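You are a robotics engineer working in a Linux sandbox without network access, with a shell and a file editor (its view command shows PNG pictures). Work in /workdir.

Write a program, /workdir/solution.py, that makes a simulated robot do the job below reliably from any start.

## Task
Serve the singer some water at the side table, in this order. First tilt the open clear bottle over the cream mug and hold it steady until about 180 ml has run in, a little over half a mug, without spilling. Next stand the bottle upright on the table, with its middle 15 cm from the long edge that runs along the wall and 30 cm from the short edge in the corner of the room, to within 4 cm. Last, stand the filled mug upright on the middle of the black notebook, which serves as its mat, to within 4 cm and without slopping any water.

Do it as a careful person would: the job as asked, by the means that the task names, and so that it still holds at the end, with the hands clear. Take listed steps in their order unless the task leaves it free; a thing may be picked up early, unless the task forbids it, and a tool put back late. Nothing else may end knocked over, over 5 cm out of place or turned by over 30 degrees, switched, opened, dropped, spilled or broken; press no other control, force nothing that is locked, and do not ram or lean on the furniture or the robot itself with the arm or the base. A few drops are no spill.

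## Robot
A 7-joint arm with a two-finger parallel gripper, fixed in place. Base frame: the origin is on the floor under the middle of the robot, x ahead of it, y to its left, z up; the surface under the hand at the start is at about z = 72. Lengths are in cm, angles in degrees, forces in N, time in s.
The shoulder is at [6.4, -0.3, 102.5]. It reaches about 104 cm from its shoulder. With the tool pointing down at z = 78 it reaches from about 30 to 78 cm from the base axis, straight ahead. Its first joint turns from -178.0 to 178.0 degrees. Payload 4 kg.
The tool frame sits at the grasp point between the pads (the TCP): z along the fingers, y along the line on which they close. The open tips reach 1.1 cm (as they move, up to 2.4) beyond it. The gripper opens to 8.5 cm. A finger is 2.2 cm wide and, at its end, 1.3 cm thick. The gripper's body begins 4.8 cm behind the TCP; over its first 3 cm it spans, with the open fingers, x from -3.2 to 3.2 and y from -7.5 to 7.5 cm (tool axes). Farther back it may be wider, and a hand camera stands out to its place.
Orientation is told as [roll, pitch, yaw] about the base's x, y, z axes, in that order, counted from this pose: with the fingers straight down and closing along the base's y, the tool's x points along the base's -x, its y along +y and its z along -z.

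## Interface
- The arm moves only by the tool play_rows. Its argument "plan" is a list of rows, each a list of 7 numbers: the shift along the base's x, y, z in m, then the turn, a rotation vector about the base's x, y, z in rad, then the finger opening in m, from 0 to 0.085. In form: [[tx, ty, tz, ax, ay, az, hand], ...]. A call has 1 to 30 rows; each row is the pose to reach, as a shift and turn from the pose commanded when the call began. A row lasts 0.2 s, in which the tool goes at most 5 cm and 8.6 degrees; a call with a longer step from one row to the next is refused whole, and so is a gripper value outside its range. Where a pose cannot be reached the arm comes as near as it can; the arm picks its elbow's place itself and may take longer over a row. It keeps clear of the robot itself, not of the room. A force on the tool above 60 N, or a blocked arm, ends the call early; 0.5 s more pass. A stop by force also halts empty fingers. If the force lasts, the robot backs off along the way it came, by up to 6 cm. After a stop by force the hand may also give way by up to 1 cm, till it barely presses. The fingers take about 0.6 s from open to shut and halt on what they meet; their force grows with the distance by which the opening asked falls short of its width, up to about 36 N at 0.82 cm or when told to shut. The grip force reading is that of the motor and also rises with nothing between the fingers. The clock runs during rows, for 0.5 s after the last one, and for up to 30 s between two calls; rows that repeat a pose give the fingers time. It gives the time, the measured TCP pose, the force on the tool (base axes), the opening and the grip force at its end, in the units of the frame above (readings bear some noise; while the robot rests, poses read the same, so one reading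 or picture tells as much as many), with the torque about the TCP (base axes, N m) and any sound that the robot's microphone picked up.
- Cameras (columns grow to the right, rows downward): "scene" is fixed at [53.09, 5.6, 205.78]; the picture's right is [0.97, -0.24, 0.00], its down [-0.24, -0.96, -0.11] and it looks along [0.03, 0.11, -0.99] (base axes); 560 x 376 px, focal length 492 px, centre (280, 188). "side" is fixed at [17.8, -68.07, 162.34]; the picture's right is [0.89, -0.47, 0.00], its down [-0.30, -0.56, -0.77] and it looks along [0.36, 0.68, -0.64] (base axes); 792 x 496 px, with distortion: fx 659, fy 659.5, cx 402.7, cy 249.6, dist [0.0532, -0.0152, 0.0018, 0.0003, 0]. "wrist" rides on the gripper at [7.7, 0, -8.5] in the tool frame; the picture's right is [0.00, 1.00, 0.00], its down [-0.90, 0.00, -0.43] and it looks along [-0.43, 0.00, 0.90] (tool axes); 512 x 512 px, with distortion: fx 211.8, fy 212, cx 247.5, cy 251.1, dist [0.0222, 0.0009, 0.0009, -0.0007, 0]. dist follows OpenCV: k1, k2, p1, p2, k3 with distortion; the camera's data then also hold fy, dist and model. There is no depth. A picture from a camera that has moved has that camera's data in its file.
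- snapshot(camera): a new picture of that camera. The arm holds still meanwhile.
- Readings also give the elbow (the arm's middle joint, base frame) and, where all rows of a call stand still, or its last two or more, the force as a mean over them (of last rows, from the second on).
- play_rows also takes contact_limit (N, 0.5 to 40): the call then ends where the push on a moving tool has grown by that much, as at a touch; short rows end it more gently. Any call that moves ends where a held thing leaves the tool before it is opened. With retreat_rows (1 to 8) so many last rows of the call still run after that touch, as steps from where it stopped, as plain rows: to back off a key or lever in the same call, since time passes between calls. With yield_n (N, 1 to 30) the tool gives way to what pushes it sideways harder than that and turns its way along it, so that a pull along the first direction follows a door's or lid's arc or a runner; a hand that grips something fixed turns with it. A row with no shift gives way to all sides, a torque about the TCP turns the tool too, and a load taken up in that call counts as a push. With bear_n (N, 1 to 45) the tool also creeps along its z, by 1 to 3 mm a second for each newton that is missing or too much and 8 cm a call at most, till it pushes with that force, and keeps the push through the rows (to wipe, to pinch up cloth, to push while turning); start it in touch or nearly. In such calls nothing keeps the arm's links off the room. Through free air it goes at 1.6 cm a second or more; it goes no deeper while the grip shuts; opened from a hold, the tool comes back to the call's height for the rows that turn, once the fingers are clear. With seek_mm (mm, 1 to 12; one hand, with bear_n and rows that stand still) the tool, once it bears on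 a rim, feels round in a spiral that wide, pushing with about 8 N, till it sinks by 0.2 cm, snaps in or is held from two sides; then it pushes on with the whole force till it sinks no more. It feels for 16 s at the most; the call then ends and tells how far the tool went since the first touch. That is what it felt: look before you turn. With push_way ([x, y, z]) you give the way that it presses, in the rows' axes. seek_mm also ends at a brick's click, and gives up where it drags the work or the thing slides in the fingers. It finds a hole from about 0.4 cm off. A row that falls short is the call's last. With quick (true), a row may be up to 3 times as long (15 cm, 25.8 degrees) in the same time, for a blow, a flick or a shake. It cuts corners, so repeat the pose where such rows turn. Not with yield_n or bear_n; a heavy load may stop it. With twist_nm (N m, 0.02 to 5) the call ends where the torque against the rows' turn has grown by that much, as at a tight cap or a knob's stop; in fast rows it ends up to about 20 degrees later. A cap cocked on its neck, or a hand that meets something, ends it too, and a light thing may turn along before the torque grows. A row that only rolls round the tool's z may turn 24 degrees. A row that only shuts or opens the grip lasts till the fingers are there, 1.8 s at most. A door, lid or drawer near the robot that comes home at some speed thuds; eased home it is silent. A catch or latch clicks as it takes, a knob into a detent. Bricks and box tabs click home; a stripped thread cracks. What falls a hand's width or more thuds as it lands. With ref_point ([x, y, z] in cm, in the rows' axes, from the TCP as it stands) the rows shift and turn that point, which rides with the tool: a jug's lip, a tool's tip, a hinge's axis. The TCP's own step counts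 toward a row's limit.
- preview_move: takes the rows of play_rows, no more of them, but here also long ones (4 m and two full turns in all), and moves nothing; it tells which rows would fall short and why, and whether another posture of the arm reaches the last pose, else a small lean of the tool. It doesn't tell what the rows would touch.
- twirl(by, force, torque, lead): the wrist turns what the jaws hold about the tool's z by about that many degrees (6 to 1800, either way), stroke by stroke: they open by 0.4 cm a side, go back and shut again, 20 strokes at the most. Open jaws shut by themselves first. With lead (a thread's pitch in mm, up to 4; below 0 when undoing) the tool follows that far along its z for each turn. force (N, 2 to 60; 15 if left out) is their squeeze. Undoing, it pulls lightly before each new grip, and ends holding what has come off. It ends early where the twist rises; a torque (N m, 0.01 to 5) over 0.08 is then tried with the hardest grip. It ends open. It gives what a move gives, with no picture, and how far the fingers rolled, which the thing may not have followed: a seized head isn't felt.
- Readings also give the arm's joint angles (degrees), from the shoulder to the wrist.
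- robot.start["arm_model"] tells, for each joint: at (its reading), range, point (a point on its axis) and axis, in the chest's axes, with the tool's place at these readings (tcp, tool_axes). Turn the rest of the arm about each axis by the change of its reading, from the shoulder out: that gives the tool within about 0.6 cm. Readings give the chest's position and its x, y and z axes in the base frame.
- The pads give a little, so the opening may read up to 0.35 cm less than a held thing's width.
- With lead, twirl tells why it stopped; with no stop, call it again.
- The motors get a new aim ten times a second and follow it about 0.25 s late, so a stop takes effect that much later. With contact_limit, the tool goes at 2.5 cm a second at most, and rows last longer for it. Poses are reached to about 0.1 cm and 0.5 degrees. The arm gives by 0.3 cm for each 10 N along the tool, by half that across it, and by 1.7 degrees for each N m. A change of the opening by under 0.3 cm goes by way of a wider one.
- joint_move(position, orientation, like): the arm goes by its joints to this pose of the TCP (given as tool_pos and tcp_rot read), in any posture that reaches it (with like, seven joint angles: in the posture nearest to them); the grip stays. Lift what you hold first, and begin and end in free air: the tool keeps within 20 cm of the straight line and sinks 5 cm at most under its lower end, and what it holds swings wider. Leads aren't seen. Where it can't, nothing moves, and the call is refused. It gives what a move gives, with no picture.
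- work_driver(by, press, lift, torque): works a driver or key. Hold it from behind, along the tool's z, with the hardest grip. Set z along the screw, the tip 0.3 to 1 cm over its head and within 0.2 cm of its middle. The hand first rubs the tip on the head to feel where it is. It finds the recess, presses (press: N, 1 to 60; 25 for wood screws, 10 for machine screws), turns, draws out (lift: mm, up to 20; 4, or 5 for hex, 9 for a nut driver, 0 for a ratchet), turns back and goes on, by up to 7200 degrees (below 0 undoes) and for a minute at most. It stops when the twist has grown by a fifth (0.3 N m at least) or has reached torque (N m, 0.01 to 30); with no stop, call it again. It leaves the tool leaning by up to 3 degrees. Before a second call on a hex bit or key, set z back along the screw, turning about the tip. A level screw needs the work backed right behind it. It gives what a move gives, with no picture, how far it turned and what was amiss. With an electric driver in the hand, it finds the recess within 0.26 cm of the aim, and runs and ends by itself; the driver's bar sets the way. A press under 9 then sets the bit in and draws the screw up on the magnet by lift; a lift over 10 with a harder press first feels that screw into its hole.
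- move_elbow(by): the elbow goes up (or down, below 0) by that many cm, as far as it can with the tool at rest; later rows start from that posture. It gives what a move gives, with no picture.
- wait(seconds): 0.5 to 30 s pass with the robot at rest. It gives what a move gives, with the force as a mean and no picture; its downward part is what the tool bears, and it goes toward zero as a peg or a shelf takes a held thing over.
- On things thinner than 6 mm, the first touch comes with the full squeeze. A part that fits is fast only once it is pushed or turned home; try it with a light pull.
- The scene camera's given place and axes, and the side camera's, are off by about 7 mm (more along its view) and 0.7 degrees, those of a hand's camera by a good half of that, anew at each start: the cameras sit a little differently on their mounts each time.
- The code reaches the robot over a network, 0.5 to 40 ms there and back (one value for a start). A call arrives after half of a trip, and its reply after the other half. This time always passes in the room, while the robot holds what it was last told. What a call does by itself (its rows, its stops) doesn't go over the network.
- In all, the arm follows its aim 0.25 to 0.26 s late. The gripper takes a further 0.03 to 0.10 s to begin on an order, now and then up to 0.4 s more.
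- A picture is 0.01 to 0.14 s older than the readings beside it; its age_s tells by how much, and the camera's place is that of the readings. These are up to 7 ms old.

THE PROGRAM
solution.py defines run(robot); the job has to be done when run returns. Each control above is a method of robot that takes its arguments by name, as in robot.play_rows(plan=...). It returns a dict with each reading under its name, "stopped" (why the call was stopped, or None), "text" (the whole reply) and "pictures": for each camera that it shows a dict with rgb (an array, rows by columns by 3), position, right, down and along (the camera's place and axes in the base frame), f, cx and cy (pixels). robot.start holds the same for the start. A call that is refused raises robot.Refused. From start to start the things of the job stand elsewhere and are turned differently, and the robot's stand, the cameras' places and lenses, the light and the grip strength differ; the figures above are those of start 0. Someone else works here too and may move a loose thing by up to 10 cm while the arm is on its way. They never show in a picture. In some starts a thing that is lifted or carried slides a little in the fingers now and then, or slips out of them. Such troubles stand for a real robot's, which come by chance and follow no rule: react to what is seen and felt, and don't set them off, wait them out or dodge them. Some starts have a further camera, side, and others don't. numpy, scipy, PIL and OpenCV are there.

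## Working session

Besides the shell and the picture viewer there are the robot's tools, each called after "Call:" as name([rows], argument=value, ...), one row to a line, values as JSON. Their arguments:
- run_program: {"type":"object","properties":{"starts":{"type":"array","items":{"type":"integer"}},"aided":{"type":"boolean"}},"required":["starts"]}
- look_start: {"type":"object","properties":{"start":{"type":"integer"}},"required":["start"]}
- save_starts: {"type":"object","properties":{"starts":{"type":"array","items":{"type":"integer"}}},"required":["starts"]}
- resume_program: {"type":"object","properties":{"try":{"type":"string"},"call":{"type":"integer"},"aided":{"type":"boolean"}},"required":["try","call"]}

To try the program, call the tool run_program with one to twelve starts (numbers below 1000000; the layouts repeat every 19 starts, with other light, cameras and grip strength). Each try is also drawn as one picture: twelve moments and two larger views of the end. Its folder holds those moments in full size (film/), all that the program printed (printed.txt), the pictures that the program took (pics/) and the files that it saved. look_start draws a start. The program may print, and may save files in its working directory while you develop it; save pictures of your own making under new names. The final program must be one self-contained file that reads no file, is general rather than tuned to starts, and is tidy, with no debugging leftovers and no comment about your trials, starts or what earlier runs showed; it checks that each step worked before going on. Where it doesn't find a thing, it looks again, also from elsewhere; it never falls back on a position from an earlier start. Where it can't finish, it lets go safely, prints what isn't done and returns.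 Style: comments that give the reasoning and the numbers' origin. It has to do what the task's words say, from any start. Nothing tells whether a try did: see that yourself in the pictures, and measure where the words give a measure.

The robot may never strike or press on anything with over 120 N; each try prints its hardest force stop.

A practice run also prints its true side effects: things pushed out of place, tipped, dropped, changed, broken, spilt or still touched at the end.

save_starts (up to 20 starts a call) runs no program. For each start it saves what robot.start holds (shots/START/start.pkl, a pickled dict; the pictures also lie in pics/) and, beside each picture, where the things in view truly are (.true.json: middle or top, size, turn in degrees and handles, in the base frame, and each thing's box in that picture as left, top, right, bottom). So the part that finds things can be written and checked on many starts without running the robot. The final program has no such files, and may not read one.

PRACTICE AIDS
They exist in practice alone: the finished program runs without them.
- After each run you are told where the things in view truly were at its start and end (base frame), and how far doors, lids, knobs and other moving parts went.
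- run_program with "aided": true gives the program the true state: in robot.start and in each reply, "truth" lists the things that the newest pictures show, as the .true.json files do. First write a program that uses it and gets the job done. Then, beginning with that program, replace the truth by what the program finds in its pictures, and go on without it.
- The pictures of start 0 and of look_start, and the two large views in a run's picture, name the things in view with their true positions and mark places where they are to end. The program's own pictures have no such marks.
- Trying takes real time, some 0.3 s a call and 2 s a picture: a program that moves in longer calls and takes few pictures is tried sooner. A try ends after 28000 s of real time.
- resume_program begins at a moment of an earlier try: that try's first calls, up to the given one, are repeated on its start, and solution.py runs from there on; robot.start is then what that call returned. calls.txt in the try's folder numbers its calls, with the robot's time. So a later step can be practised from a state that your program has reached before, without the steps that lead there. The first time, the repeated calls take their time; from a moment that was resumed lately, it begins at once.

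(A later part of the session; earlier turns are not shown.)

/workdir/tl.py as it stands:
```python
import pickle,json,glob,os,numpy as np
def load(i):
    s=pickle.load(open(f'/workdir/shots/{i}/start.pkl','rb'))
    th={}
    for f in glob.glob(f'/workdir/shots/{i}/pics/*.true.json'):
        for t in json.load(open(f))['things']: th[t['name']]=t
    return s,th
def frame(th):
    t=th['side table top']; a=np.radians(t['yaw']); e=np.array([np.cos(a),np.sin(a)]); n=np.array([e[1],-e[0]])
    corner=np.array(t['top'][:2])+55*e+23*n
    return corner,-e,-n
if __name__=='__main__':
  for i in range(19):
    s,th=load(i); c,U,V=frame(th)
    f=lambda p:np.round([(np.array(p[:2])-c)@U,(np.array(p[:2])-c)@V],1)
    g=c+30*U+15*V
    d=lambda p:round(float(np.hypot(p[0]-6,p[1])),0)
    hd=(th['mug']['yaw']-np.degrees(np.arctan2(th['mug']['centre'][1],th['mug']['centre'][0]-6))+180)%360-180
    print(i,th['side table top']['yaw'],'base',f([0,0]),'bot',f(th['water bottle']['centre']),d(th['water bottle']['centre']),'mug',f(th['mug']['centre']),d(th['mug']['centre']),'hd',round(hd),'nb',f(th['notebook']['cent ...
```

View /workdir/pics/a.jpg

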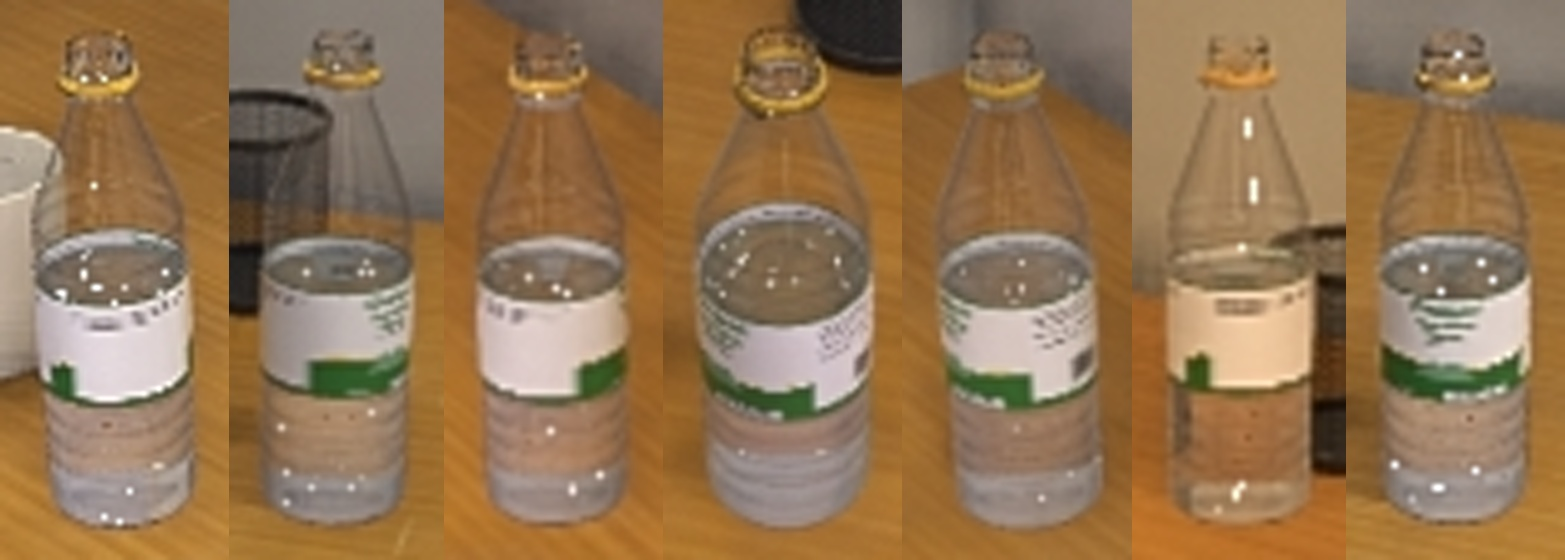

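```bash
cd /workdir; cat > solution.py <<'E'
import numpy as np, time, os, sys
def run(robot):
    print(robot.start.keys()); print(robot.start.get('truth'))
    print([a for a in dir(robot) if not a.startswith('_')])
    for s in (0.5,0.5,0.5,0.5,2,2,2,2,5,5,5,5,15,15,15):
        r=robot.wait(seconds=s); print(s,r['clock'],r['force'],r['ft_torque'])
    print(r['text']); print(r.keys())
    r=robot.play_rows(plan=[[0,0,0,0,0,0,0.085]]*10); print(r['text']); print(r['pictures'].keys())
    r=robot.preview_move(plan=[[0.1,-0.3,0,0,0,0,0.085],[0.5,-0.3,0,0,0,0,0.085]]); print(r)
    r=robot.play_rows(plan=[[0.01*k,-0.03*k,0,0,0,0,0.085] for k in range(1,13)]); print(r['text']); print(r['pictures'].keys())
    for k in range(4):
        r=robot.snapshot(camera='side'); 
        r=robot.play_rows(plan=[[0,0,0,0,0,np.radians(7.5*k),0.085] for k in range(1,7)]); print(r['text'])
    t=time.time(); a=np.random.rand(1000,1000); b=a@a; print(time.time()-t, os.cpu_count(), sys.version)
E
```

```text
(no output)
```

Call:
run_program(starts=[0], aided=true)

```text
start 0: the program ran to its end; ended at 93 s after 26 calls; force stops 0; side effects: none; picture: runs/002_start0/film.png
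truly, at the start (base frame, cm): water bottle middle [54.8, 6.7, 82.6], turned -78.0 degrees; mug middle [35.0, 17.3, 76.7], turned -132.0 degrees; side table top top [59.0, 20.2, 72.0], turned 135.0 degrees; notebook middle [86.5, -9.3, 72.6], turned 66.0 degrees
truly, at the end (base frame, cm): water bottle middle [54.8, 6.7, 82.6], turned -78.0 degrees; mug middle [35.0, 17.3, 76.7], turned -132.0 degrees; side table top top [59.0, 20.2, 72.0], turned 135.0 degrees; notebook middle [86.5, -9.3, 72.6], turned 66.0 degrees
.0, 0.0]
force: [-0.8, 0.2, 0.3]
ft_torque: [0.03, 0.03, 0.0]
grip_width: 8.55
grip_force: 0.0
joint angles: [-34.1, 13.9, -37.1, 93.3, 8.5, 75.7, 175.8]
elbow: [13.64, -5.93, 143.62]
joints allow a turn about the tool's z of: [360.0, 0.0]
chest position: [-0.0, -0.02, 102.49]
chest axes: [[1.0, 0.0, 0.0], [0.0, 1.0, 0.0], [0.0, 0.0, 1.0]]
dict_keys([])
clock: 90.6
tool_pos: [44.12, -3.17, 104.86]
tcp_rot: [-0.2, -0.4, 45.1]
force: [-0.4, 0.3, -0.3]
ft_torque: [-0.01, 0.03, 0.02]
grip_width: 8.55
grip_force: 0.0
joint angles: [-53.3, 51.6, -107.0, 92.8, 50.0, 101.1, 175.4]
elbow: [24.28, -26.92, 129.09]
joints allow a turn about the tool's z of: [360.0, -10.0]
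chest position: [-0.0, -0.02, 102.49]
chest axes: [[1.0, 0.0, 0.0], [0.0, 1.0, 0.0], [0.0, 0.0, 1.0]]
clock: 91.7
tool_pos: [43.96, -2.95, 104.76]
tcp_rot: [0.0, 0.0, 58.5]
force: [0.0, 0.7, 0.3]
ft_torque: [-0.01, 0.02, -0.03]
grip_width: 8.55
grip_force: 0.0
joint angles: [-44.9, 64.9, -122.1, 93.1, 59.5, 117.2, 175.5]
elbow: [31.73, -27.91, 120.72]
out of reach, approached as far as the arm can: row 3 (row 3: joint 6, 7 at its end (1 is at the shoulder); short by 0.3 cm and 9.0 degrees)
joints allow a turn about the tool's z of: [360.0, 0.0]
chest position: [-0.0, -0.02, 102.49]
chest axes: [[1.0, 0.0, 0.0], [0.0, 1.0, 0.0], [0.0, 0.0, 1.0]]
clock: 92.5
tool_pos: [43.91, -2.91, 104.76]
tcp_rot: [-0.5, -0.1, 59.0]
force: [0.1, 0.6, -0.1]
ft_torque: [-0.01, 0.02, -0.02]
grip_width: 8.55
grip_force: 0.1
joint angles: [-45.0, 64.8, -122.3, 93.6, 59.7, 117.0, 175.6]
elbow: [32.06, -27.27, 120.83]
out of reach, approached as far as the arm can: row 1 (row 1: joint 6, 7 at its end (1 is at the shoulder); short by 0.1 cm and 7.0 degrees)
joints allow a turn about the tool's z of: [360.0, 0.0]
chest position: [-0.0, -0.02, 102.49]
chest axes: [[1.0, 0.0, 0.0], [0.0, 1.0, 0.0], [0.0, 0.0, 1.0]]
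clock: 93.2
tool_pos: [43.83, -2.9, 104.66]
tcp_rot: [-0.4, -0.1, 59.0]
force: [0.3, -0.4, -0.1]
ft_torque: [0.0, 0.01, 0.01]
grip_width: 8.55
grip_force: 0.0
joint angles: [-45.1, 64.9, -122.3, 93.9, 59.6, 116.9, 175.4]
elbow: [31.58, -27.72, 120.56]
out of reach, approached as far as the arm can: row 1 (row 1: joint 6, 7 at its end (1 is at the shoulder); short by 0.1 cm and 7.0 degrees)
joints allow a turn about the tool's z of: [360.0, 0.0]
chest position: [-0.0, -0.02, 102.49]
chest axes: [[1.0, 0.0, 0.0], [0.0, 1.0, 0.0], [0.0, 0.0, 1.0]]
0.25311875343322754 2 3.13.15 (main, Aug  5 2026, 12:25:43) [GCC 15.3.0]
```

```bash
cd /workdir; ls runs/002_start0 runs/002_start0/*/; head -60 runs/002_start0/printed.txt | cut -c1-1500; head -30 runs/002_start0/calls.txt | cut -c1-200
```

```text
runs/002_start0:
calls.txt
film
film.png
pics
printed.txt
solution.py

runs/002_start0/film/:
00_0s.png
01_7s.png
02_12s.png
03_20s.png
04_25s.png
05_31s.png
06_36s.png
07_52s.png
08_67s.png
09_83s.png
10_89s.png
11_93s.png

runs/002_start0/pics/:
000_scene.json
000_scene.png
000_side.json
000_side.png
000_wrist.json
000_wrist.png
029_side.json
029_side.png
031_side.json
031_side.png
033_side.json
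033_side.png
035_side.json
035_side.png
dict_keys(['stopped', 'text', 'clock', 'tool_pos', 'tcp_rot', 'force', 'ft_torque', 'grip_width', 'grip_force', 'joint angles', 'elbow', 'chest position', 'chest axes', 'truth', 'pictures', 'arm_model'])
[{'name': 'water bottle', 'centre': [54.8, 6.7, 82.6], 'size': [6.4, 6.4, 21.3], 'yaw': -78.0, 'tilt': 0, 'foot_top_z': [72.0, 93.3]}, {'name': 'mug', 'centre': [35.0, 17.3, 76.7], 'size': [11.6, 7.8, 9.5], 'yaw': -132.0, 'tilt': 0, 'foot_top_z': [72.0, 81.5], 'handles': [[31.4, 13.4, 77.5]]}, {'name': 'side table top', 'top': [59.0, 20.2, 72.0], 'size': [110.0, 46.0], 'yaw': 135.0}, {'name': 'notebook', 'centre': [86.5, -9.3, 72.6], 'size': [15.5, 21.0, 1.3], 'yaw': 66.0, 'tilt': 0, 'foot_top_z': [72.0, 73.3]}]
['Refused', 'start']
0.5 1.1 [0.0, 0.0, 0.5] [-0.01, 0.01, -0.06]
0.5 2.1 [0.4, 0.4, 0.1] [0.0, -0.04, 0.01]
0.5 3.1 [0.4, -0.3, -0.1] [0.01, 0.0, -0.01]
0.5 4.1 [-1.1, 0.1, -1.2] [-0.04, -0.01, 0.04]
2 6.6 [0.2, 0.1, -0.7] [-0.03, -0.02, -0.01]
2 9.1 [0.2, -0.1, 0.3] [-0.01, -0.01, -0.05]
2 11.6 [1.0, 0.0, 0.0] [-0.02, -0.02, -0.02]
2 14.1 [-0.4, -0.1, 0.0] [-0.02, -0.01, -0.01]
5 19.6 [0.3, 0.0, -0.2] [0.01, 0.0, 0.02]
5 25.1 [0.5, 0.2, 0.7] [-0.01, 0.01, -0.01]
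5 30.6 [0.1, 0.1, -0.1] [0.03, 0.0, 0.02]
5 36.1 [0.3, 0.4, 0.1] [-0.02, -0.01, -0.01]
15 51.6 [-0.1, 0.5, 0.8] [0.01, -0.01, -0.02]
15 67.2 [-0.6, 0.1, 0.1] [-0.01, 0.0, 0.0]
15 82.7 [-0.2, 0.2, 1.1] [-0.01, 0.05, 0.0]
clock: 82.7
tool_pos: [32.13, 32.91, 104.88]
tcp_rot: [0.0, 0.0, 0.0]
force: [-0.2, 0.2, 1.1]
mean force: [0.08, -0.05, 0.04]
ft_torque: [-0.01, 0.05, 0.0]
grip_width: 8.55
grip_force: 0.0
joint angles: [51.2, 15.7, -0.2, 87.4, 0.1, 76.8, 128.6]
elbow: [13.53, 8.69, 143.1]
chest position: [-0.0, -0.02, 102.49]
chest axes: [[1.0, 0.0, 0.0], [0.0, 1.0, 0.0], [0.0, 0.0, 1.0]]
dict_keys(['stopped', 'text', 'clock', 'tool_pos', 'tcp_rot', 'force', 'mean force', 'ft_torque', 'grip_width', 'grip_force', 'joint angles', 'elbow', 'chest position', 'chest axes', 'truth', 'pictures'])
clock: 85.2
tool_pos: [32.13, 32.91, 104.88]
tcp_rot: [0.0, 0.0, 0.0]
force: [0.4, -0.1, -0.1]
mean force: [-0.04, 0.1, 0.09]
ft_torque: [0.0, 0.04, -0.01]
grip_width: 8.55
grip_force: 0.1
joint angles: [51.2, 15.7, -0.2, 87.4, 0.1, 76.8, 128.6]
elbow: [13.53, 8.69, 143.1]
joints allow a turn about the tool's z of: [360.0, -50.0]
chest position: [-0.0, -0.02, 102.49]
chest axes: [[1.0, 0.0, 0.0], [0.0, 1.0, 0.0], [0.0, 0.0, 1.0]]
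dict_keys([])
{'stopped': None, 'text': 'would fall short: row 2 (row 2: joint 7 at its end (1 is at the shoulder); short by 10.9 cm and 0.0 degrees; no clear posture reaches the last pose from here; it does with the tool turned by [0.0, -30.0, 0.0] degrees about the base axes)', 'would fall short': 'row 2 (row 2: joint 7 at its end (1 is at the shoulder); short by 10.9 cm and 0.0 degrees; no clear posture reaches the last pose from here; it does with the tool turned by [0.0, -30.0, 0.0] degrees about the base axes)', 'truth': [{'name': 'water bottle', 'centre': [54.8, 6.7, 82.6], 'size': [6.4, 6.4, 21.3], 'yaw': -78.0, 'tilt': 0, 'foot_top_z': [72.0, 93.3]}, {'name': 'mug', 'centre': [35.0, 17.3, 76.7], 'size': [11.6, 7.8, 9.5], 'yaw': -132.0, 'tilt': 0, 'foot_top_z': [72.0, 81.5], 'handles': [[31.4, 13.4, 77.5]]}, {'name': 'side table top', 'top': [59.0, 20.2, 72.0], 'size': [110.0, 46.0], 'yaw': 135.0}, {'name': 'notebook', 'centre': [86.5, -9.3, 72.6], 'size': [15.5, 21.0, 1.3], 'yaw': 66.0, 'tilt': 0, 'foot_top_z': [72.0, 73.3]}], 'pictures': {}}
clock: 88.7
tool_pos: [44.02, -3.0, 104.78]
tcp_rot: [0.1, 0.0, 0.0]
force: [-0.8, 0.2, 0.3]
ft_torque: [0.03, 0.03, 0.0]
grip_width: 8.55
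grip_force: 0.0
joint angles: [-34.1, 13.9, -37.1, 93.3, 8.5, 75.7, 175.8]
elbow: [13.64, -5.93, 143.62]
joints allow a turn about the tool's z of: [360.0, 0.0]
chest position: [-0.0, -0.02, 102.49]
chest axes: [[1.0, 0.0, 0.0], [0.0, 1.0, 0.0], [0.0, 0.0, 1.0]]
dict_keys([])
clock: 90.6
1 1.1 s wait
2 2.1 s wait
3 3.1 s wait
4 4.1 s wait
5 6.6 s wait
6 9.1 s wait
7 11.6 s wait
8 14.1 s wait
9 19.6 s wait
10 25.1 s wait
11 30.6 s wait
12 36.1 s wait
13 51.6 s wait
14 67.2 s wait
15 82.7 s wait
16 85.2 s play_rows
17 85.2 s preview_move
18 88.7 s play_rows
19 88.7 s snapshot
20 90.6 s play_rows
21 90.6 s snapshot
22 91.7 s play_rows
23 91.7 s snapshot
24 92.5 s play_rows
25 92.5 s snapshot
26 93.2 s play_rows
```

View /workdir/runs/002_start0/film.png

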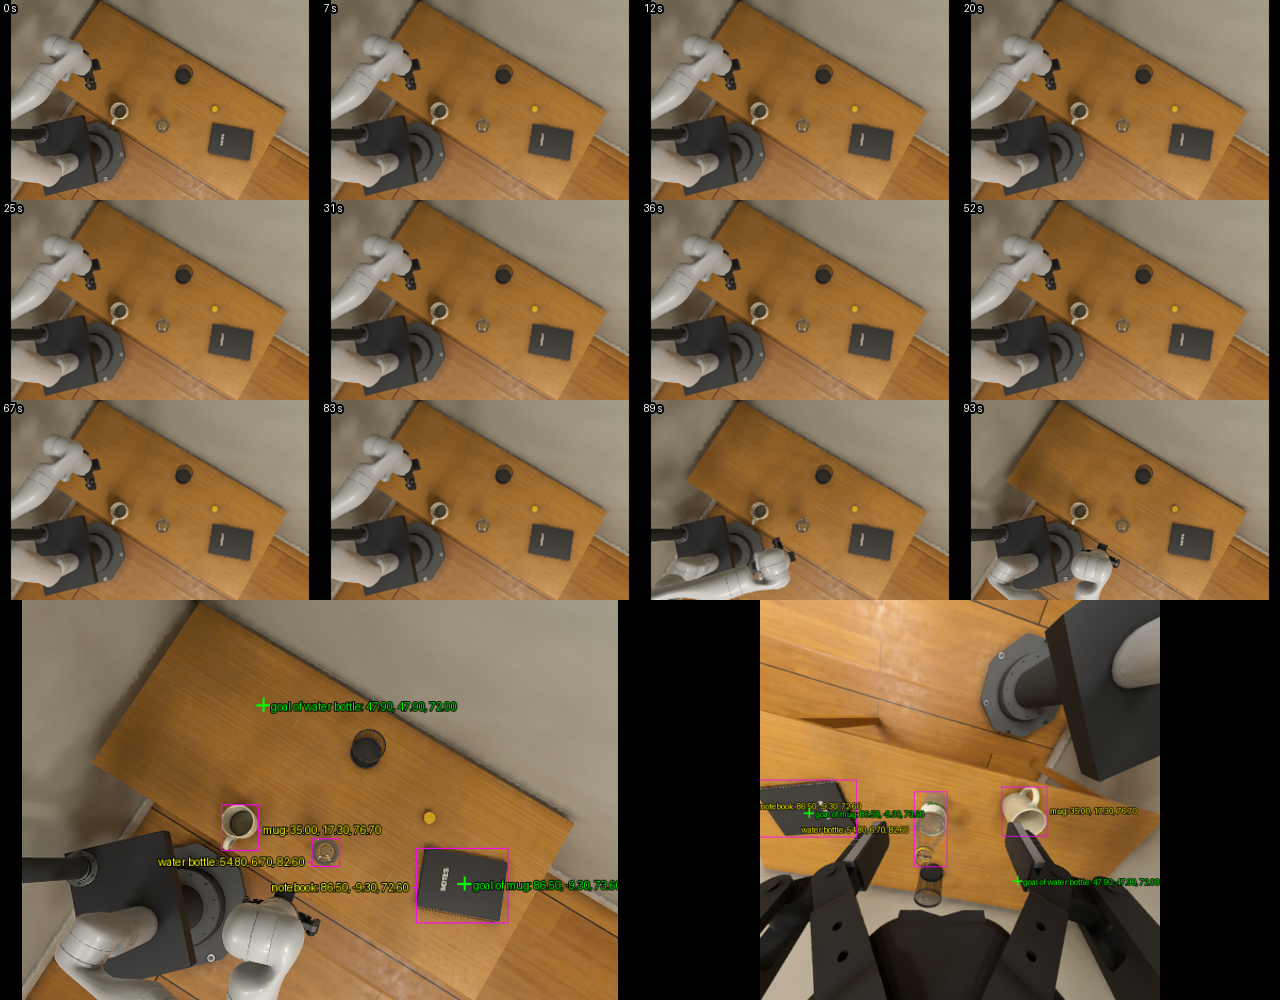

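```bash
cd /workdir; cat > geo.py <<'E'
import numpy as np, cv2, json
from scipy.spatial.transform import Rotation as Rot
R0=np.diag([-1.,1,-1])
def toolR(rpy): return Rot.from_euler('xyz',rpy,degrees=True).as_matrix()@R0
def proj(p,P):
    P=np.atleast_2d(P)-np.array(p['position']); x=P@p['right']; y=P@p['down']; z=P@p['along']
    x=x/z;y=y/z
    if 'dist' in p:
        k1,k2,p1,p2,k3=p['dist']; r=x*x+y*y; g=1+k1*r+k2*r*r+k3*r**3
        x,y=x*g+2*p1*x*y+p2*(r+2*x*x), y*g+p1*(r+2*y*y)+2*p2*x*y
    return np.c_[p['f']*x+p['cx'],p.get('fy',p['f'])*y+p['cy']]
def ray(p,uv):
    K=np.array([[p['f'],0,p['cx']],[0,p.get('fy',p['f']),p['cy']],[0,0,1.]])
    q=cv2.undistortPoints(np.array(uv,float).reshape(-1,1,2),K,np.array(p.get('dist',np.zeros(5)),float)).reshape(-1,2)
    d=q[:,:1]*np.array(p['right'])+q[:,1:]*np.array(p['down'])+np.array(p['along'])
    return d/np.linalg.norm(d,axis=1,keepdims=True)
def pic(path):
    p=json.load(open(path.replace('.png','.json'))); p={k:(np.array(v) if isinstance(v,list) else v) for k,v in p.items()}
    p['rgb']=cv2.imread(path)[...,::-1].copy(); return p
E
cat > t.py <<'E'
from geo import *; from tl import *
out=[]
for i,cam in((1,'scene'),(11,'scene'),(18,'scene'),(2,'scene'),(13,'scene'),(0,'side'),(7,'side'),(14,'scene')):
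    s,th=load(i); p=s['pictures'][cam]; T=np.array(s['tool_pos']); R=toolR(s['tcp_rot'])
    # orthographic-like rectification on the plane through the tool axis facing the camera
    d=T-p['position']; d[2]=0; d/=np.linalg.norm(d); e=np.array([d[1],-d[0],0])
    a,b=np.meshgrid(np.arange(-15,15,1/13),np.arange(32,-4,-1/13))
    uv=proj(p,T+a.reshape(-1,1)*e+b.reshape(-1,1)*[0,0,1]).reshape(*a.shape,2).astype('f4')
    im=cv2.remap(p['rgb'][...,::-1].copy(),uv[...,0],uv[...,1],cv2.INTER_CUBIC)
    im=(255*(im/255.)**.6).astype('u1')
    for k in range(-15,15,5): cv2.line(im,((k+15)*13,0),((k+15)*13,999),(0,200,0),1)
    for k in range(0,32,5): cv2.line(im,(0,(32-k)*13),(999,(32-k)*13),(0,200,0),1)
    cv2.putText(im,f'{i} right={np.round(e@R,2)[:2]}',(3,20),0,.6,(0,0,255),2); out.append(im)
cv2.imwrite('pics/a.jpg',np.vstack([np.hstack(out[:4]),np.hstack(out[4:])]))
print([ (i,np.round((load(i)[0]['pictures']['wrist']['position']-load(i)[0]['tool_pos'])@R0,1), np.round(load(i)[0]['pictures']['wrist']['along']@R0,2),load(i)[0]['pictures']['wrist']['f']) for i in range(19)])
E
python3 t.py
```

```text
[(0, array([ 7.8,  0. , -8.5]), array([-0.43,  0.  ,  0.9 ]), 211.8), (1, array([ 7.7, -0. , -8.5]), array([-0.43,  0.  ,  0.9 ]), 211.8), (2, array([ 7.7, -0. , -8.5]), array([-0.43,  0.  ,  0.9 ]), 211.8), (3, array([ 7.7,  0. , -8.5]), array([-0.43,  0.  ,  0.9 ]), 211.8), (4, array([ 7.7,  0.1, -8.5]), array([-0.43,  0.  ,  0.9 ]), 211.8), (5, array([ 7.7,  0. , -8.5]), array([-0.43,  0.  ,  0.9 ]), 211.8), (6, array([ 7.7, -0. , -8.5]), array([-0.43, -0.  ,  0.9 ]), 211.8), (7, array([ 7.7, -0. , -8.5]), array([-0.43, -0.  ,  0.9 ]), 211.8), (8, array([ 7.6, -0. , -8.5]), array([-0.43,  0.  ,  0.9 ]), 211.8), (9, array([ 7.7,  0. , -8.5]), array([-0.43, -0.  ,  0.9 ]),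 211.8), (10, array([ 7.6,  0. , -8.5]), array([-0.43, -0.  ,  0.9 ]), 211.8), (11, array([ 7.7, -0. , -8.5]), array([-0.43, -0.  ,  0.9 ]), 211.8), (12, array([ 7.6,  0. , -8.5]), array([-0.43, -0.  ,  0.9 ]), 211.8), (13, array([ 7.6, -0. , -8.5]), array([-0.43,  0.  ,  0.9 ]), 211.8), (14, array([ 7.7, -0. , -8.5]), array([-0.43, -0.  ,  0.9 ]), 211.8), (15, array([ 7.7,  0. , -8.5]), array([-0.43, -0.  ,  0.9 ]), 211.8), (16, array([ 7.7, -0. , -8.5]), array([-0.43,  0.  ,  0.9 ]), 211.8), (17, array([ 7.8, -0. , -8.5]), array([-0.43, -0.  ,  0.9 ]), 211.8), (18, array([ 8. , -0. , -8.3]), array([-0.43,  0.  ,  0.9 ]), 211.8)]
```

View /workdir/pics/a.jpg

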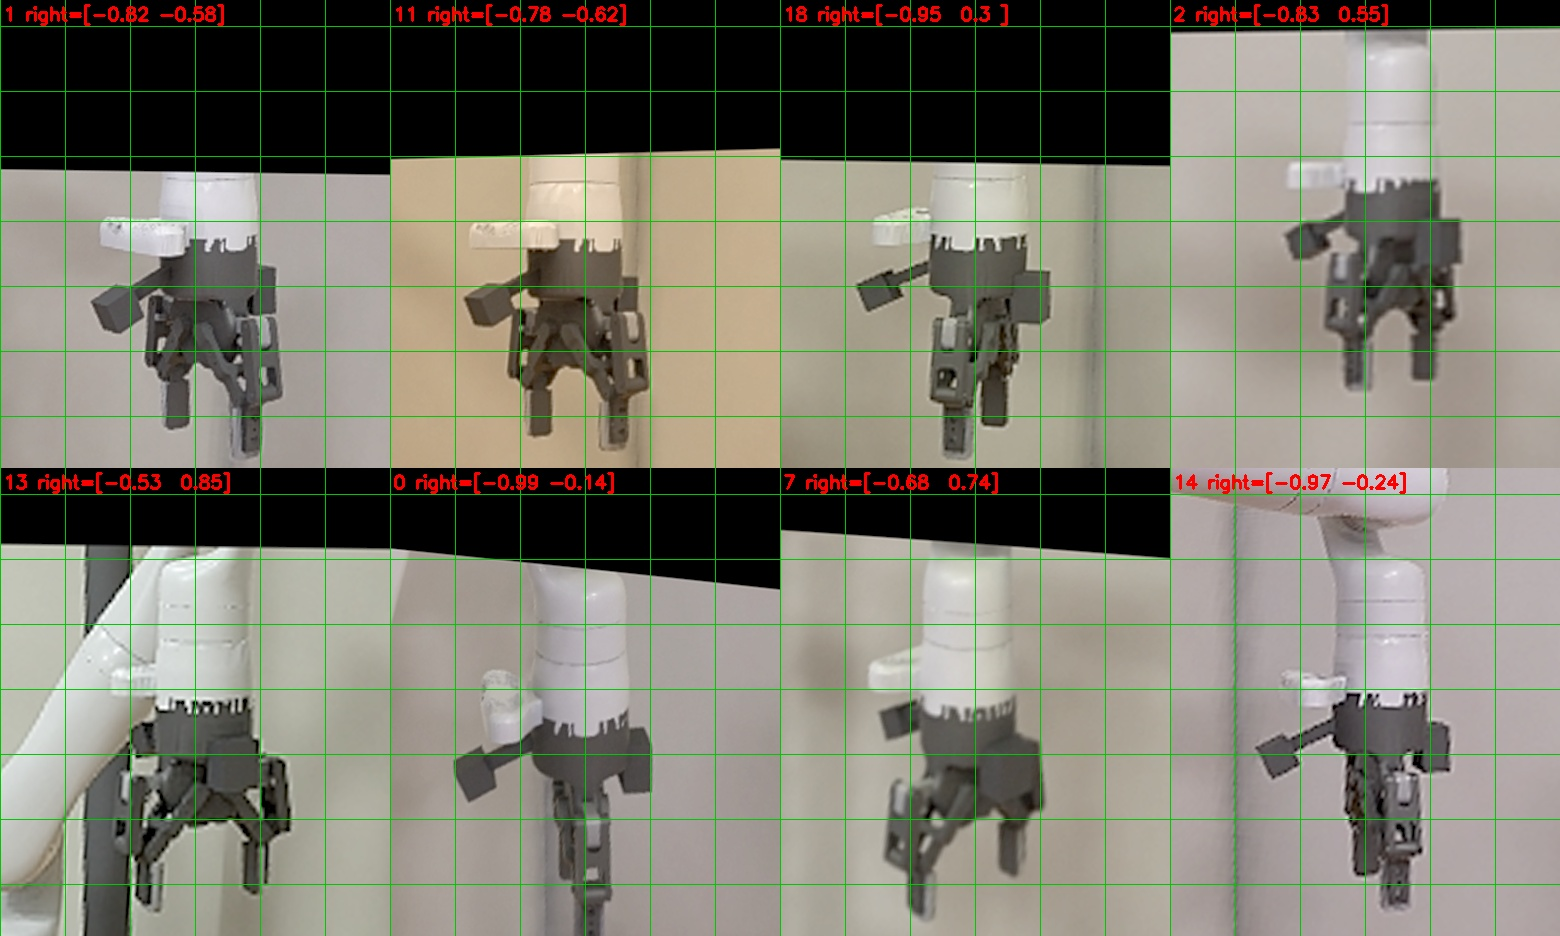

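```bash
cd /workdir
cat > solution.py <<'E'
import numpy as np, time, pickle
from scipy.spatial.transform import Rotation as Rot
R0=np.diag([-1.,1,-1])
def toolR(rpy): return Rot.from_euler('xyz',rpy,degrees=True).as_matrix()@R0
def rpy(R): return Rot.from_matrix(R@R0).as_euler('xyz',degrees=True)
def ori(az,pitch):
    a,p=np.radians([az,pitch]); z=np.array([np.cos(a)*np.cos(p),np.sin(a)*np.cos(p),-np.sin(p)]); x=np.array([np.cos(a)*np.sin(p),np.sin(a)*np.sin(p),np.cos(p)])
    return np.c_[x,np.cross(z,x),z]
def run(robot):
    log=[]
    def show(tag,r):
        print(tag,r['clock'],r['tool_pos'],r['tcp_rot'],r['joint angles'],r['elbow'],r.get('mean force'),r['stopped'],[l for l in r['text'].split('\n') if 'reach' in l]); log.append((tag,{k:v for k,v in r.items() if k!='pictures'}))
    R=ori(20,70); P=np.array([45,10,108.])
    r=robot.joint_move(position=P.tolist(),orientation=rpy(R).tolist(),like=[-10,20,0,80,0,70,0]); show('jm',r); print(r['text'])
    def go(P2,R2,n,calls=1):
        nonlocal P,R
        P2=np.array(P2,float); dv=Rot.from_matrix(R2@R.T).as_rotvec()/calls; dp=(P2-P)/100/calls
        for c in range(calls):
            r=robot.play_rows(plan=[[*(dp*k/n),*(dv*k/n),0.085] for k in range(1,n+1)]); show('go',r)
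        P,R=P2,R2
    for s in (1,1,1,1,2,2,2,2,4,4,4,4,8,8): print(s,robot.wait(seconds=s)['mean force'])
    go([60,-20,105],ori(-20,60),5,4)
    go([55,-10,102],ori(-10,15),5,4)
    for s in (4,4,4): print(s,robot.wait(seconds=s)['mean force'])
    go([55,-10,102],ori(50,15),5,4)
    go([55,-10,102],ori(50,15)@Rot.from_euler('z',80,degrees=True).as_matrix(),5,4)
    for s in (4,4,4): print(s,robot.wait(seconds=s)['mean force'])
    go([55,-10,102],ori(50,15),5,4)
    go([55,-10,102],ori(-10,15),5,4)
    go([45,-10,102],ori(-60,15),5,4)
    go([45,-10,102],ori(-60,85),5,4)
    show('elb',robot.move_elbow(by=5)); show('elb',robot.move_elbow(by=-10))
    go([50,0,105],ori(0,80),5,4)
    go([50,0,105],ori(0,80),10,2)
    pickle.dump(log,open('log.pkl','wb'))
E
```

```text
(no output)
```

Call:
run_program(starts=[0])

```text
start 0: the program ran to its end; ended at 146 s after 61 calls; force stops 0; side effects: none; picture: runs/003_start0/film.png
truly, at the start (base frame, cm): water bottle middle [54.8, 6.7, 82.6], turned -78.0 degrees; mug middle [35.0, 17.3, 76.7], turned -132.0 degrees; side table top top [59.0, 20.2, 72.0], turned 135.0 degrees; notebook middle [86.5, -9.3, 72.6], turned 66.0 degrees
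truly, at the end (base frame, cm): water bottle middle [54.8, 6.7, 82.6], turned -78.0 degrees; mug middle [35.0, 17.3, 76.7], turned -132.0 degrees; side table top top [59.0, 20.2, 72.0], turned 135.0 degrees; notebook middle [86.5, -9.3, 72.6], turned 66.0 degrees; lid middle [82.9, 9.1, 72.6], turned 135.0 degrees
02.46] [-0.8, 70.7, 166.1] [-64.9, 49.7, -84.6, 145.1, -35.3, -74.5, 57.6] [18.46, -29.03, 129.93] None None ['out of reach, approached as far as the arm can: row 2 (row 2: joint 4 at its end (1 is at the shoulder); short by 0.7 cm and 3.0 degrees)']
go 123.5 [54.79, -11.04, 102.49] [-0.8, 70.2, 163.4] [-62.0, 48.8, -84.8, 145.1, -39.2, -78.3, 56.1] [19.7, -27.84, 130.69] None None ['out of reach, approached as far as the arm can: row 2 (row 2: joint 4 at its end (1 is at the shoulder); short by 0.7 cm and 2.0 degrees)']
go 125.0 [52.38, -11.06, 102.61] [-0.7, 70.0, 150.9] [-46.4, 48.4, -85.3, 145.0, -56.3, -98.9, 46.9] [26.67, -23.17, 131.13] None None []
go 126.5 [49.7, -11.08, 102.68] [-1.6, 70.2, 137.6] [-31.4, 40.8, -74.8, 141.6, -72.6, -102.4, 32.2] [28.58, -15.0, 134.92] None None []
go 128.1 [49.8, -11.06, 102.6] [-9.9, 53.2, 130.0] [-54.5, 37.8, -94.1, 132.2, -83.3, -83.4, 50.2] [19.68, -21.87, 136.15] None None []
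go 129.6 [49.85, -10.99, 102.59] [-13.7, 36.1, 127.2] [-66.7, 43.9, -105.1, 121.0, -97.5, -77.6, 67.6] [16.05, -26.99, 133.32] None None []
go 131.1 [49.8, -11.01, 102.7] [-16.2, 18.4, 126.4] [-70.1, 52.4, -109.5, 108.5, -110.9, -80.2, 81.5] [15.95, -31.71, 128.78] None None []
go 132.6 [49.85, -11.03, 102.65] [-18.1, 0.9, 126.0] [-69.6, 59.9, -109.6, 96.0, -122.2, -85.6, 90.5] [17.41, -34.51, 124.16] None None []
elb 133.8 [49.84, -11.11, 102.55] [-18.0, 1.0, 126.0] [-72.8, 51.6, -100.4, 96.0, -130.8, -76.4, 97.9] [14.65, -31.6, 129.08] None None []
elb 135.2 [49.84, -11.07, 102.52] [-18.0, 1.0, 126.0] [-66.0, 66.6, -117.1, 96.2, -115.7, -94.0, 85.3] [20.03, -35.77, 120.0] None None []
go 136.8 [51.1, -8.59, 103.34] [-18.5, 2.4, 141.0] [-61.3, 67.8, -118.2, 92.3, -116.4, -96.3, 98.9] [23.16, -34.43, 118.66] None None []
go 138.3 [52.27, -6.05, 104.07] [-18.6, 3.5, 155.9] [-55.9, 69.1, -119.3, 87.7, -116.6, -99.7, 112.1] [26.63, -33.31, 117.97] None None []
go 139.8 [53.58, -3.59, 104.88] [-18.2, 4.7, 171.3] [-50.9, 68.2, -117.5, 81.8, -118.6, -101.3, 127.6] [29.56, -31.15, 118.79] None None []
go 141.3 [54.76, -1.07, 105.51] [-17.7, 5.9, -173.8] [-45.8, 66.7, -114.5, 75.9, -120.9, -102.7, 143.1] [31.42, -28.36, 119.75] None None []
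go 143.8 [54.78, -1.0, 105.5] [-17.7, 6.0, -173.8] [-45.8, 66.7, -114.5, 75.9, -120.8, -102.6, 143.0] [31.46, -28.56, 119.65] [0.03, -0.07, -0.04] None []
go 146.3 [54.78, -1.0, 105.5] [-17.7, 6.0, -173.8] [-45.8, 66.7, -114.5, 75.9, -120.8, -102.6, 143.0] [31.46, -28.56, 119.65] [-0.12, 0.13, 0.02] None []
```

```bash
cd /workdir; d=$(ls -d runs/* | tail -1); ls $d; cut -c1-220 $d/printed.txt
```

```text
calls.txt
film
film.png
log.pkl
pics
printed.txt
solution.py
jm 6.7 [45.01, 9.97, 108.01] [0.0, 20.0, -160.0] [7.6, -1.0, -4.3, 104.7, -3.4, 56.4, 9.3] [5.48, -0.77, 144.64] None None []
clock: 6.7
tool_pos: [45.01, 9.97, 108.01]
tcp_rot: [0.0, 20.0, -160.0]
force: [-0.2, 0.3, -1.5]
ft_torque: [0.03, 0.02, 0.02]
grip_width: 8.55
grip_force: 0.0
joint angles: [7.6, -1.0, -4.3, 104.7, -3.4, 56.4, 9.3]
elbow: [5.48, -0.77, 144.64]
chest position: [-0.0, -0.02, 102.49]
chest axes: [[1.0, 0.0, 0.0], [0.0, 1.0, 0.0], [0.0, 0.0, 1.0]]
1 [-0.18, 0.11, -0.07]
1 [0.15, -0.29, 0.02]
1 [0.05, 0.06, 0.04]
1 [0.1, 0.06, -0.03]
2 [0.2, 0.2, -0.01]
2 [0.02, -0.08, -0.03]
2 [-0.04, 0.06, 0.0]
2 [0.19, 0.09, 0.03]
4 [0.03, 0.02, 0.02]
4 [0.1, 0.04, 0.06]
4 [-0.14, -0.01, 0.07]
4 [0.14, -0.09, 0.01]
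8 [0.04, -0.03, 0.02]
8 [-0.01, 0.05, -0.01]
go 59.3 [48.81, 2.47, 107.22] [0.7, 22.5, -169.5] [2.1, 1.2, 1.1, 104.9, -3.7, 51.6, 11.1] [6.99, -0.56, 144.57] None None []
go 60.8 [52.57, -5.12, 106.36] [1.1, 25.0, -179.3] [-2.9, 5.3, 5.8, 103.2, -4.6, 46.7, 11.4] [9.93, -0.82, 144.38] None None []
go 62.3 [56.1, -12.61, 105.74] [0.9, 27.6, 170.5] [-7.4, 10.5, 9.6, 99.4, -6.0, 42.9, 10.1] [13.66, -1.47, 143.69] None None []
go 64.0 [59.97, -20.08, 105.06] [0.1, 29.8, 160.1] [-11.0, 17.5, 13.0, 92.8, -7.7, 40.6, 7.0] [18.54, -2.64, 143.13] None None []
go 65.5 [58.8, -17.47, 104.28] [-1.0, 41.4, 161.6] [-12.1, 11.1, 8.6, 110.1, -12.3, 17.8, 12.3] [13.66, -2.31, 143.74] None None []
go 67.2 [57.5, -14.92, 103.55] [-1.8, 52.4, 163.6] [-42.7, 10.5, -28.1, 124.1, -22.3, -6.4, 25.2] [11.04, -5.39, 143.64] None None []
go 68.7 [56.27, -12.52, 102.76] [-1.5, 63.5, 166.2] [-53.2, 16.5, -43.9, 137.3, -11.6, -34.1, 18.4] [12.17, -10.02, 142.92] None None []
go 70.0 [55.43, -10.94, 102.36] [-1.2, 70.6, 168.1] [-55.0, 26.3, -51.5, 144.9, -12.4, -55.6, 24.7] [15.83, -15.27, 140.58] None None ['out of reach, approached as far as the arm can: row 4 (row 4: joint 4 at its end (1 
4 [-0.07, -0.04, 0.08]
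4 [0.04, 0.02, -0.02]
4 [-0.01, -0.02, 0.14]
go 85.0 [55.36, -11.04, 102.3] [-0.5, 70.9, -176.4] [-76.6, 32.9, -58.9, 140.5, 19.7, -40.8, 20.4] [10.5, -22.17, 138.33] None None []
go 86.6 [55.39, -11.04, 102.31] [-0.5, 70.6, -161.6] [-91.3, 49.3, -73.9, 130.2, 46.1, -16.8, 14.8] [4.31, -31.67, 130.75] None None []
go 88.1 [55.45, -11.01, 102.43] [-0.7, 71.0, -146.7] [-92.6, 78.5, -96.9, 117.2, 54.1, 21.6, 23.7] [2.93, -40.85, 111.52] None None []
go 89.6 [55.43, -10.96, 102.39] [-0.8, 70.8, -131.9] [-85.6, 90.7, -107.6, 102.8, 45.0, 47.8, 42.0] [7.87, -41.99, 102.6] None None []
go 91.1 [55.5, -11.0, 102.37] [-45.8, 62.0, -178.6] [-85.8, 88.2, -104.3, 100.9, 38.3, 47.5, 28.1] [7.72, -41.91, 104.48] None None []
go 92.6 [55.46, -11.0, 102.34] [-62.4, 45.5, 162.8] [-86.0, 85.2, -100.3, 99.3, 30.6, 47.1, 15.3] [7.51, -42.38, 106.41] None None []
go 94.1 [55.49, -11.04, 102.39] [-70.2, 26.9, 152.6] [-86.2, 83.6, -97.0, 98.3, 23.8, 46.5, 1.5] [7.52, -41.55, 107.72] None None []
go 95.7 [55.39, -10.97, 102.31] [-73.4, 8.0, 146.5] [-86.6, 81.2, -92.8, 97.9, 15.8, 45.6, -10.8] [7.28, -41.6, 109.4] None None []
4 [-0.11, -0.04, 0.05]
4 [0.01, -0.09, -0.1]
4 [0.13, 0.05, -0.05]
go 110.7 [55.44, -10.96, 102.32] [-70.2, 26.9, 152.6] [-86.4, 83.2, -96.4, 98.6, 22.9, 45.9, 2.3] [7.19, -42.05, 108.02] None None []
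go 112.2 [55.5, -10.95, 102.39] [-62.7, 45.4, 162.4] [-86.0, 85.3, -100.3, 99.4, 30.7, 46.8, 15.0] [7.96, -41.73, 106.36] None None []
go 113.7 [55.46, -10.93, 102.38] [-45.1, 62.1, -177.8] [-85.7, 88.3, -104.6, 100.9, 38.8, 47.8, 27.8] [7.75, -42.08, 104.44] None None []
go 115.2 [55.49, -11.02, 102.36] [-1.0, 71.0, -131.9] [-85.5, 91.2, -107.9, 102.5, 45.2, 48.2, 42.0] [7.94, -42.28, 102.38] None None []
go 116.8 [55.44, -11.01, 102.26] [-0.5, 70.7, -146.3] [-92.3, 79.7, -97.9, 117.0, 56.2, 23.1, 22.2] [3.0, -41.31, 110.53] None None []
go 118.3 [55.43, -11.02, 102.3] [-0.9, 71.0, -161.5] [-90.6, 47.8, -71.5, 130.0, 52.8, -18.9, 8.0] [4.67, -30.88, 131.12] None None []
go 119.8 [55.39, -10.97, 102.31] [-1.4, 70.8, -177.0] [-74.9, 31.1, -55.4, 140.2, 23.7, -41.3, 15.5] [10.8, -20.42, 138.73] None None []
go 121.3 [55.37, -10.95, 102.31] [-1.2, 70.9, 167.9] [-54.1, 26.4, -50.6, 145.2, -12.4, -56.6, 24.4] [15.94, -15.03, 140.56] None None []
go 122.6 [55.12, -10.97, 102.46] [-0.8, 70.7, 166.1] [-64.9, 49.7, -84.6, 145.1, -35.3, -74.5, 57.6] [18.46, -29.03, 129.93] None None ['out of reach, approached as far as the arm can: row 2 (row 2: joint 4 at its end (1
go 123.5 [54.79, -11.04, 102.49] [-0.8, 70.2, 163.4] [-62.0, 48.8, -84.8, 145.1, -39.2, -78.3, 56.1] [19.7, -27.84, 130.69] None None ['out of reach, approached as far as the arm can: row 2 (row 2: joint 4 at its end (1 
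go 125.0 [52.38, -11.06, 102.61] [-0.7, 70.0, 150.9] [-46.4, 48.4, -85.3, 145.0, -56.3, -98.9, 46.9] [26.67, -23.17, 131.13] None None []
go 126.5 [49.7, -11.08, 102.68] [-1.6, 70.2, 137.6] [-31.4, 40.8, -74.8, 141.6, -72.6, -102.4, 32.2] [28.58, -15.0, 134.92] None None []
go 128.1 [49.8, -11.06, 102.6] [-9.9, 53.2, 130.0] [-54.5, 37.8, -94.1, 132.2, -83.3, -83.4, 50.2] [19.68, -21.87, 136.15] None None []
go 129.6 [49.85, -10.99, 102.59] [-13.7, 36.1, 127.2] [-66.7, 43.9, -105.1, 121.0, -97.5, -77.6, 67.6] [16.05, -26.99, 133.32] None None []
go 131.1 [49.8, -11.01, 102.7] [-16.2, 18.4, 126.4] [-70.1, 52.4, -109.5, 108.5, -110.9, -80.2, 81.5] [15.95, -31.71, 128.78] None None []
go 132.6 [49.85, -11.03, 102.65] [-18.1, 0.9, 126.0] [-69.6, 59.9, -109.6, 96.0, -122.2, -85.6, 90.5] [17.41, -34.51, 124.16] None None []
elb 133.8 [49.84, -11.11, 102.55] [-18.0, 1.0, 126.0] [-72.8, 51.6, -100.4, 96.0, -130.8, -76.4, 97.9] [14.65, -31.6, 129.08] None None []
elb 135.2 [49.84, -11.07, 102.52] [-18.0, 1.0, 126.0] [-66.0, 66.6, -117.1, 96.2, -115.7, -94.0, 85.3] [20.03, -35.77, 120.0] None None []
go 136.8 [51.1, -8.59, 103.34] [-18.5, 2.4, 141.0] [-61.3, 67.8, -118.2, 92.3, -116.4, -96.3, 98.9] [23.16, -34.43, 118.66] None None []
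go 138.3 [52.27, -6.05, 104.07] [-18.6, 3.5, 155.9] [-55.9, 69.1, -119.3, 87.7, -116.6, -99.7, 112.1] [26.63, -33.31, 117.97] None None []
go 139.8 [53.58, -3.59, 104.88] [-18.2, 4.7, 171.3] [-50.9, 68.2, -117.5, 81.8, -118.6, -101.3, 127.6] [29.56, -31.15, 118.79] None None []
go 141.3 [54.76, -1.07, 105.51] [-17.7, 5.9, -173.8] [-45.8, 66.7, -114.5, 75.9, -120.9, -102.7, 143.1] [31.42, -28.36, 119.75] None None []
go 143.8 [54.78, -1.0, 105.5] [-17.7, 6.0, -173.8] [-45.8, 66.7, -114.5, 75.9, -120.8, -102.6, 143.0] [31.46, -28.56, 119.65] [0.03, -0.07, -0.04] None []
go 146.3 [54.78, -1.0, 105.5] [-17.7, 6.0, -173.8] [-45.8, 66.7, -114.5, 75.9, -120.8, -102.6, 143.0] [31.46, -28.56, 119.65] [-0.12, 0.13, 0.02] None []
```

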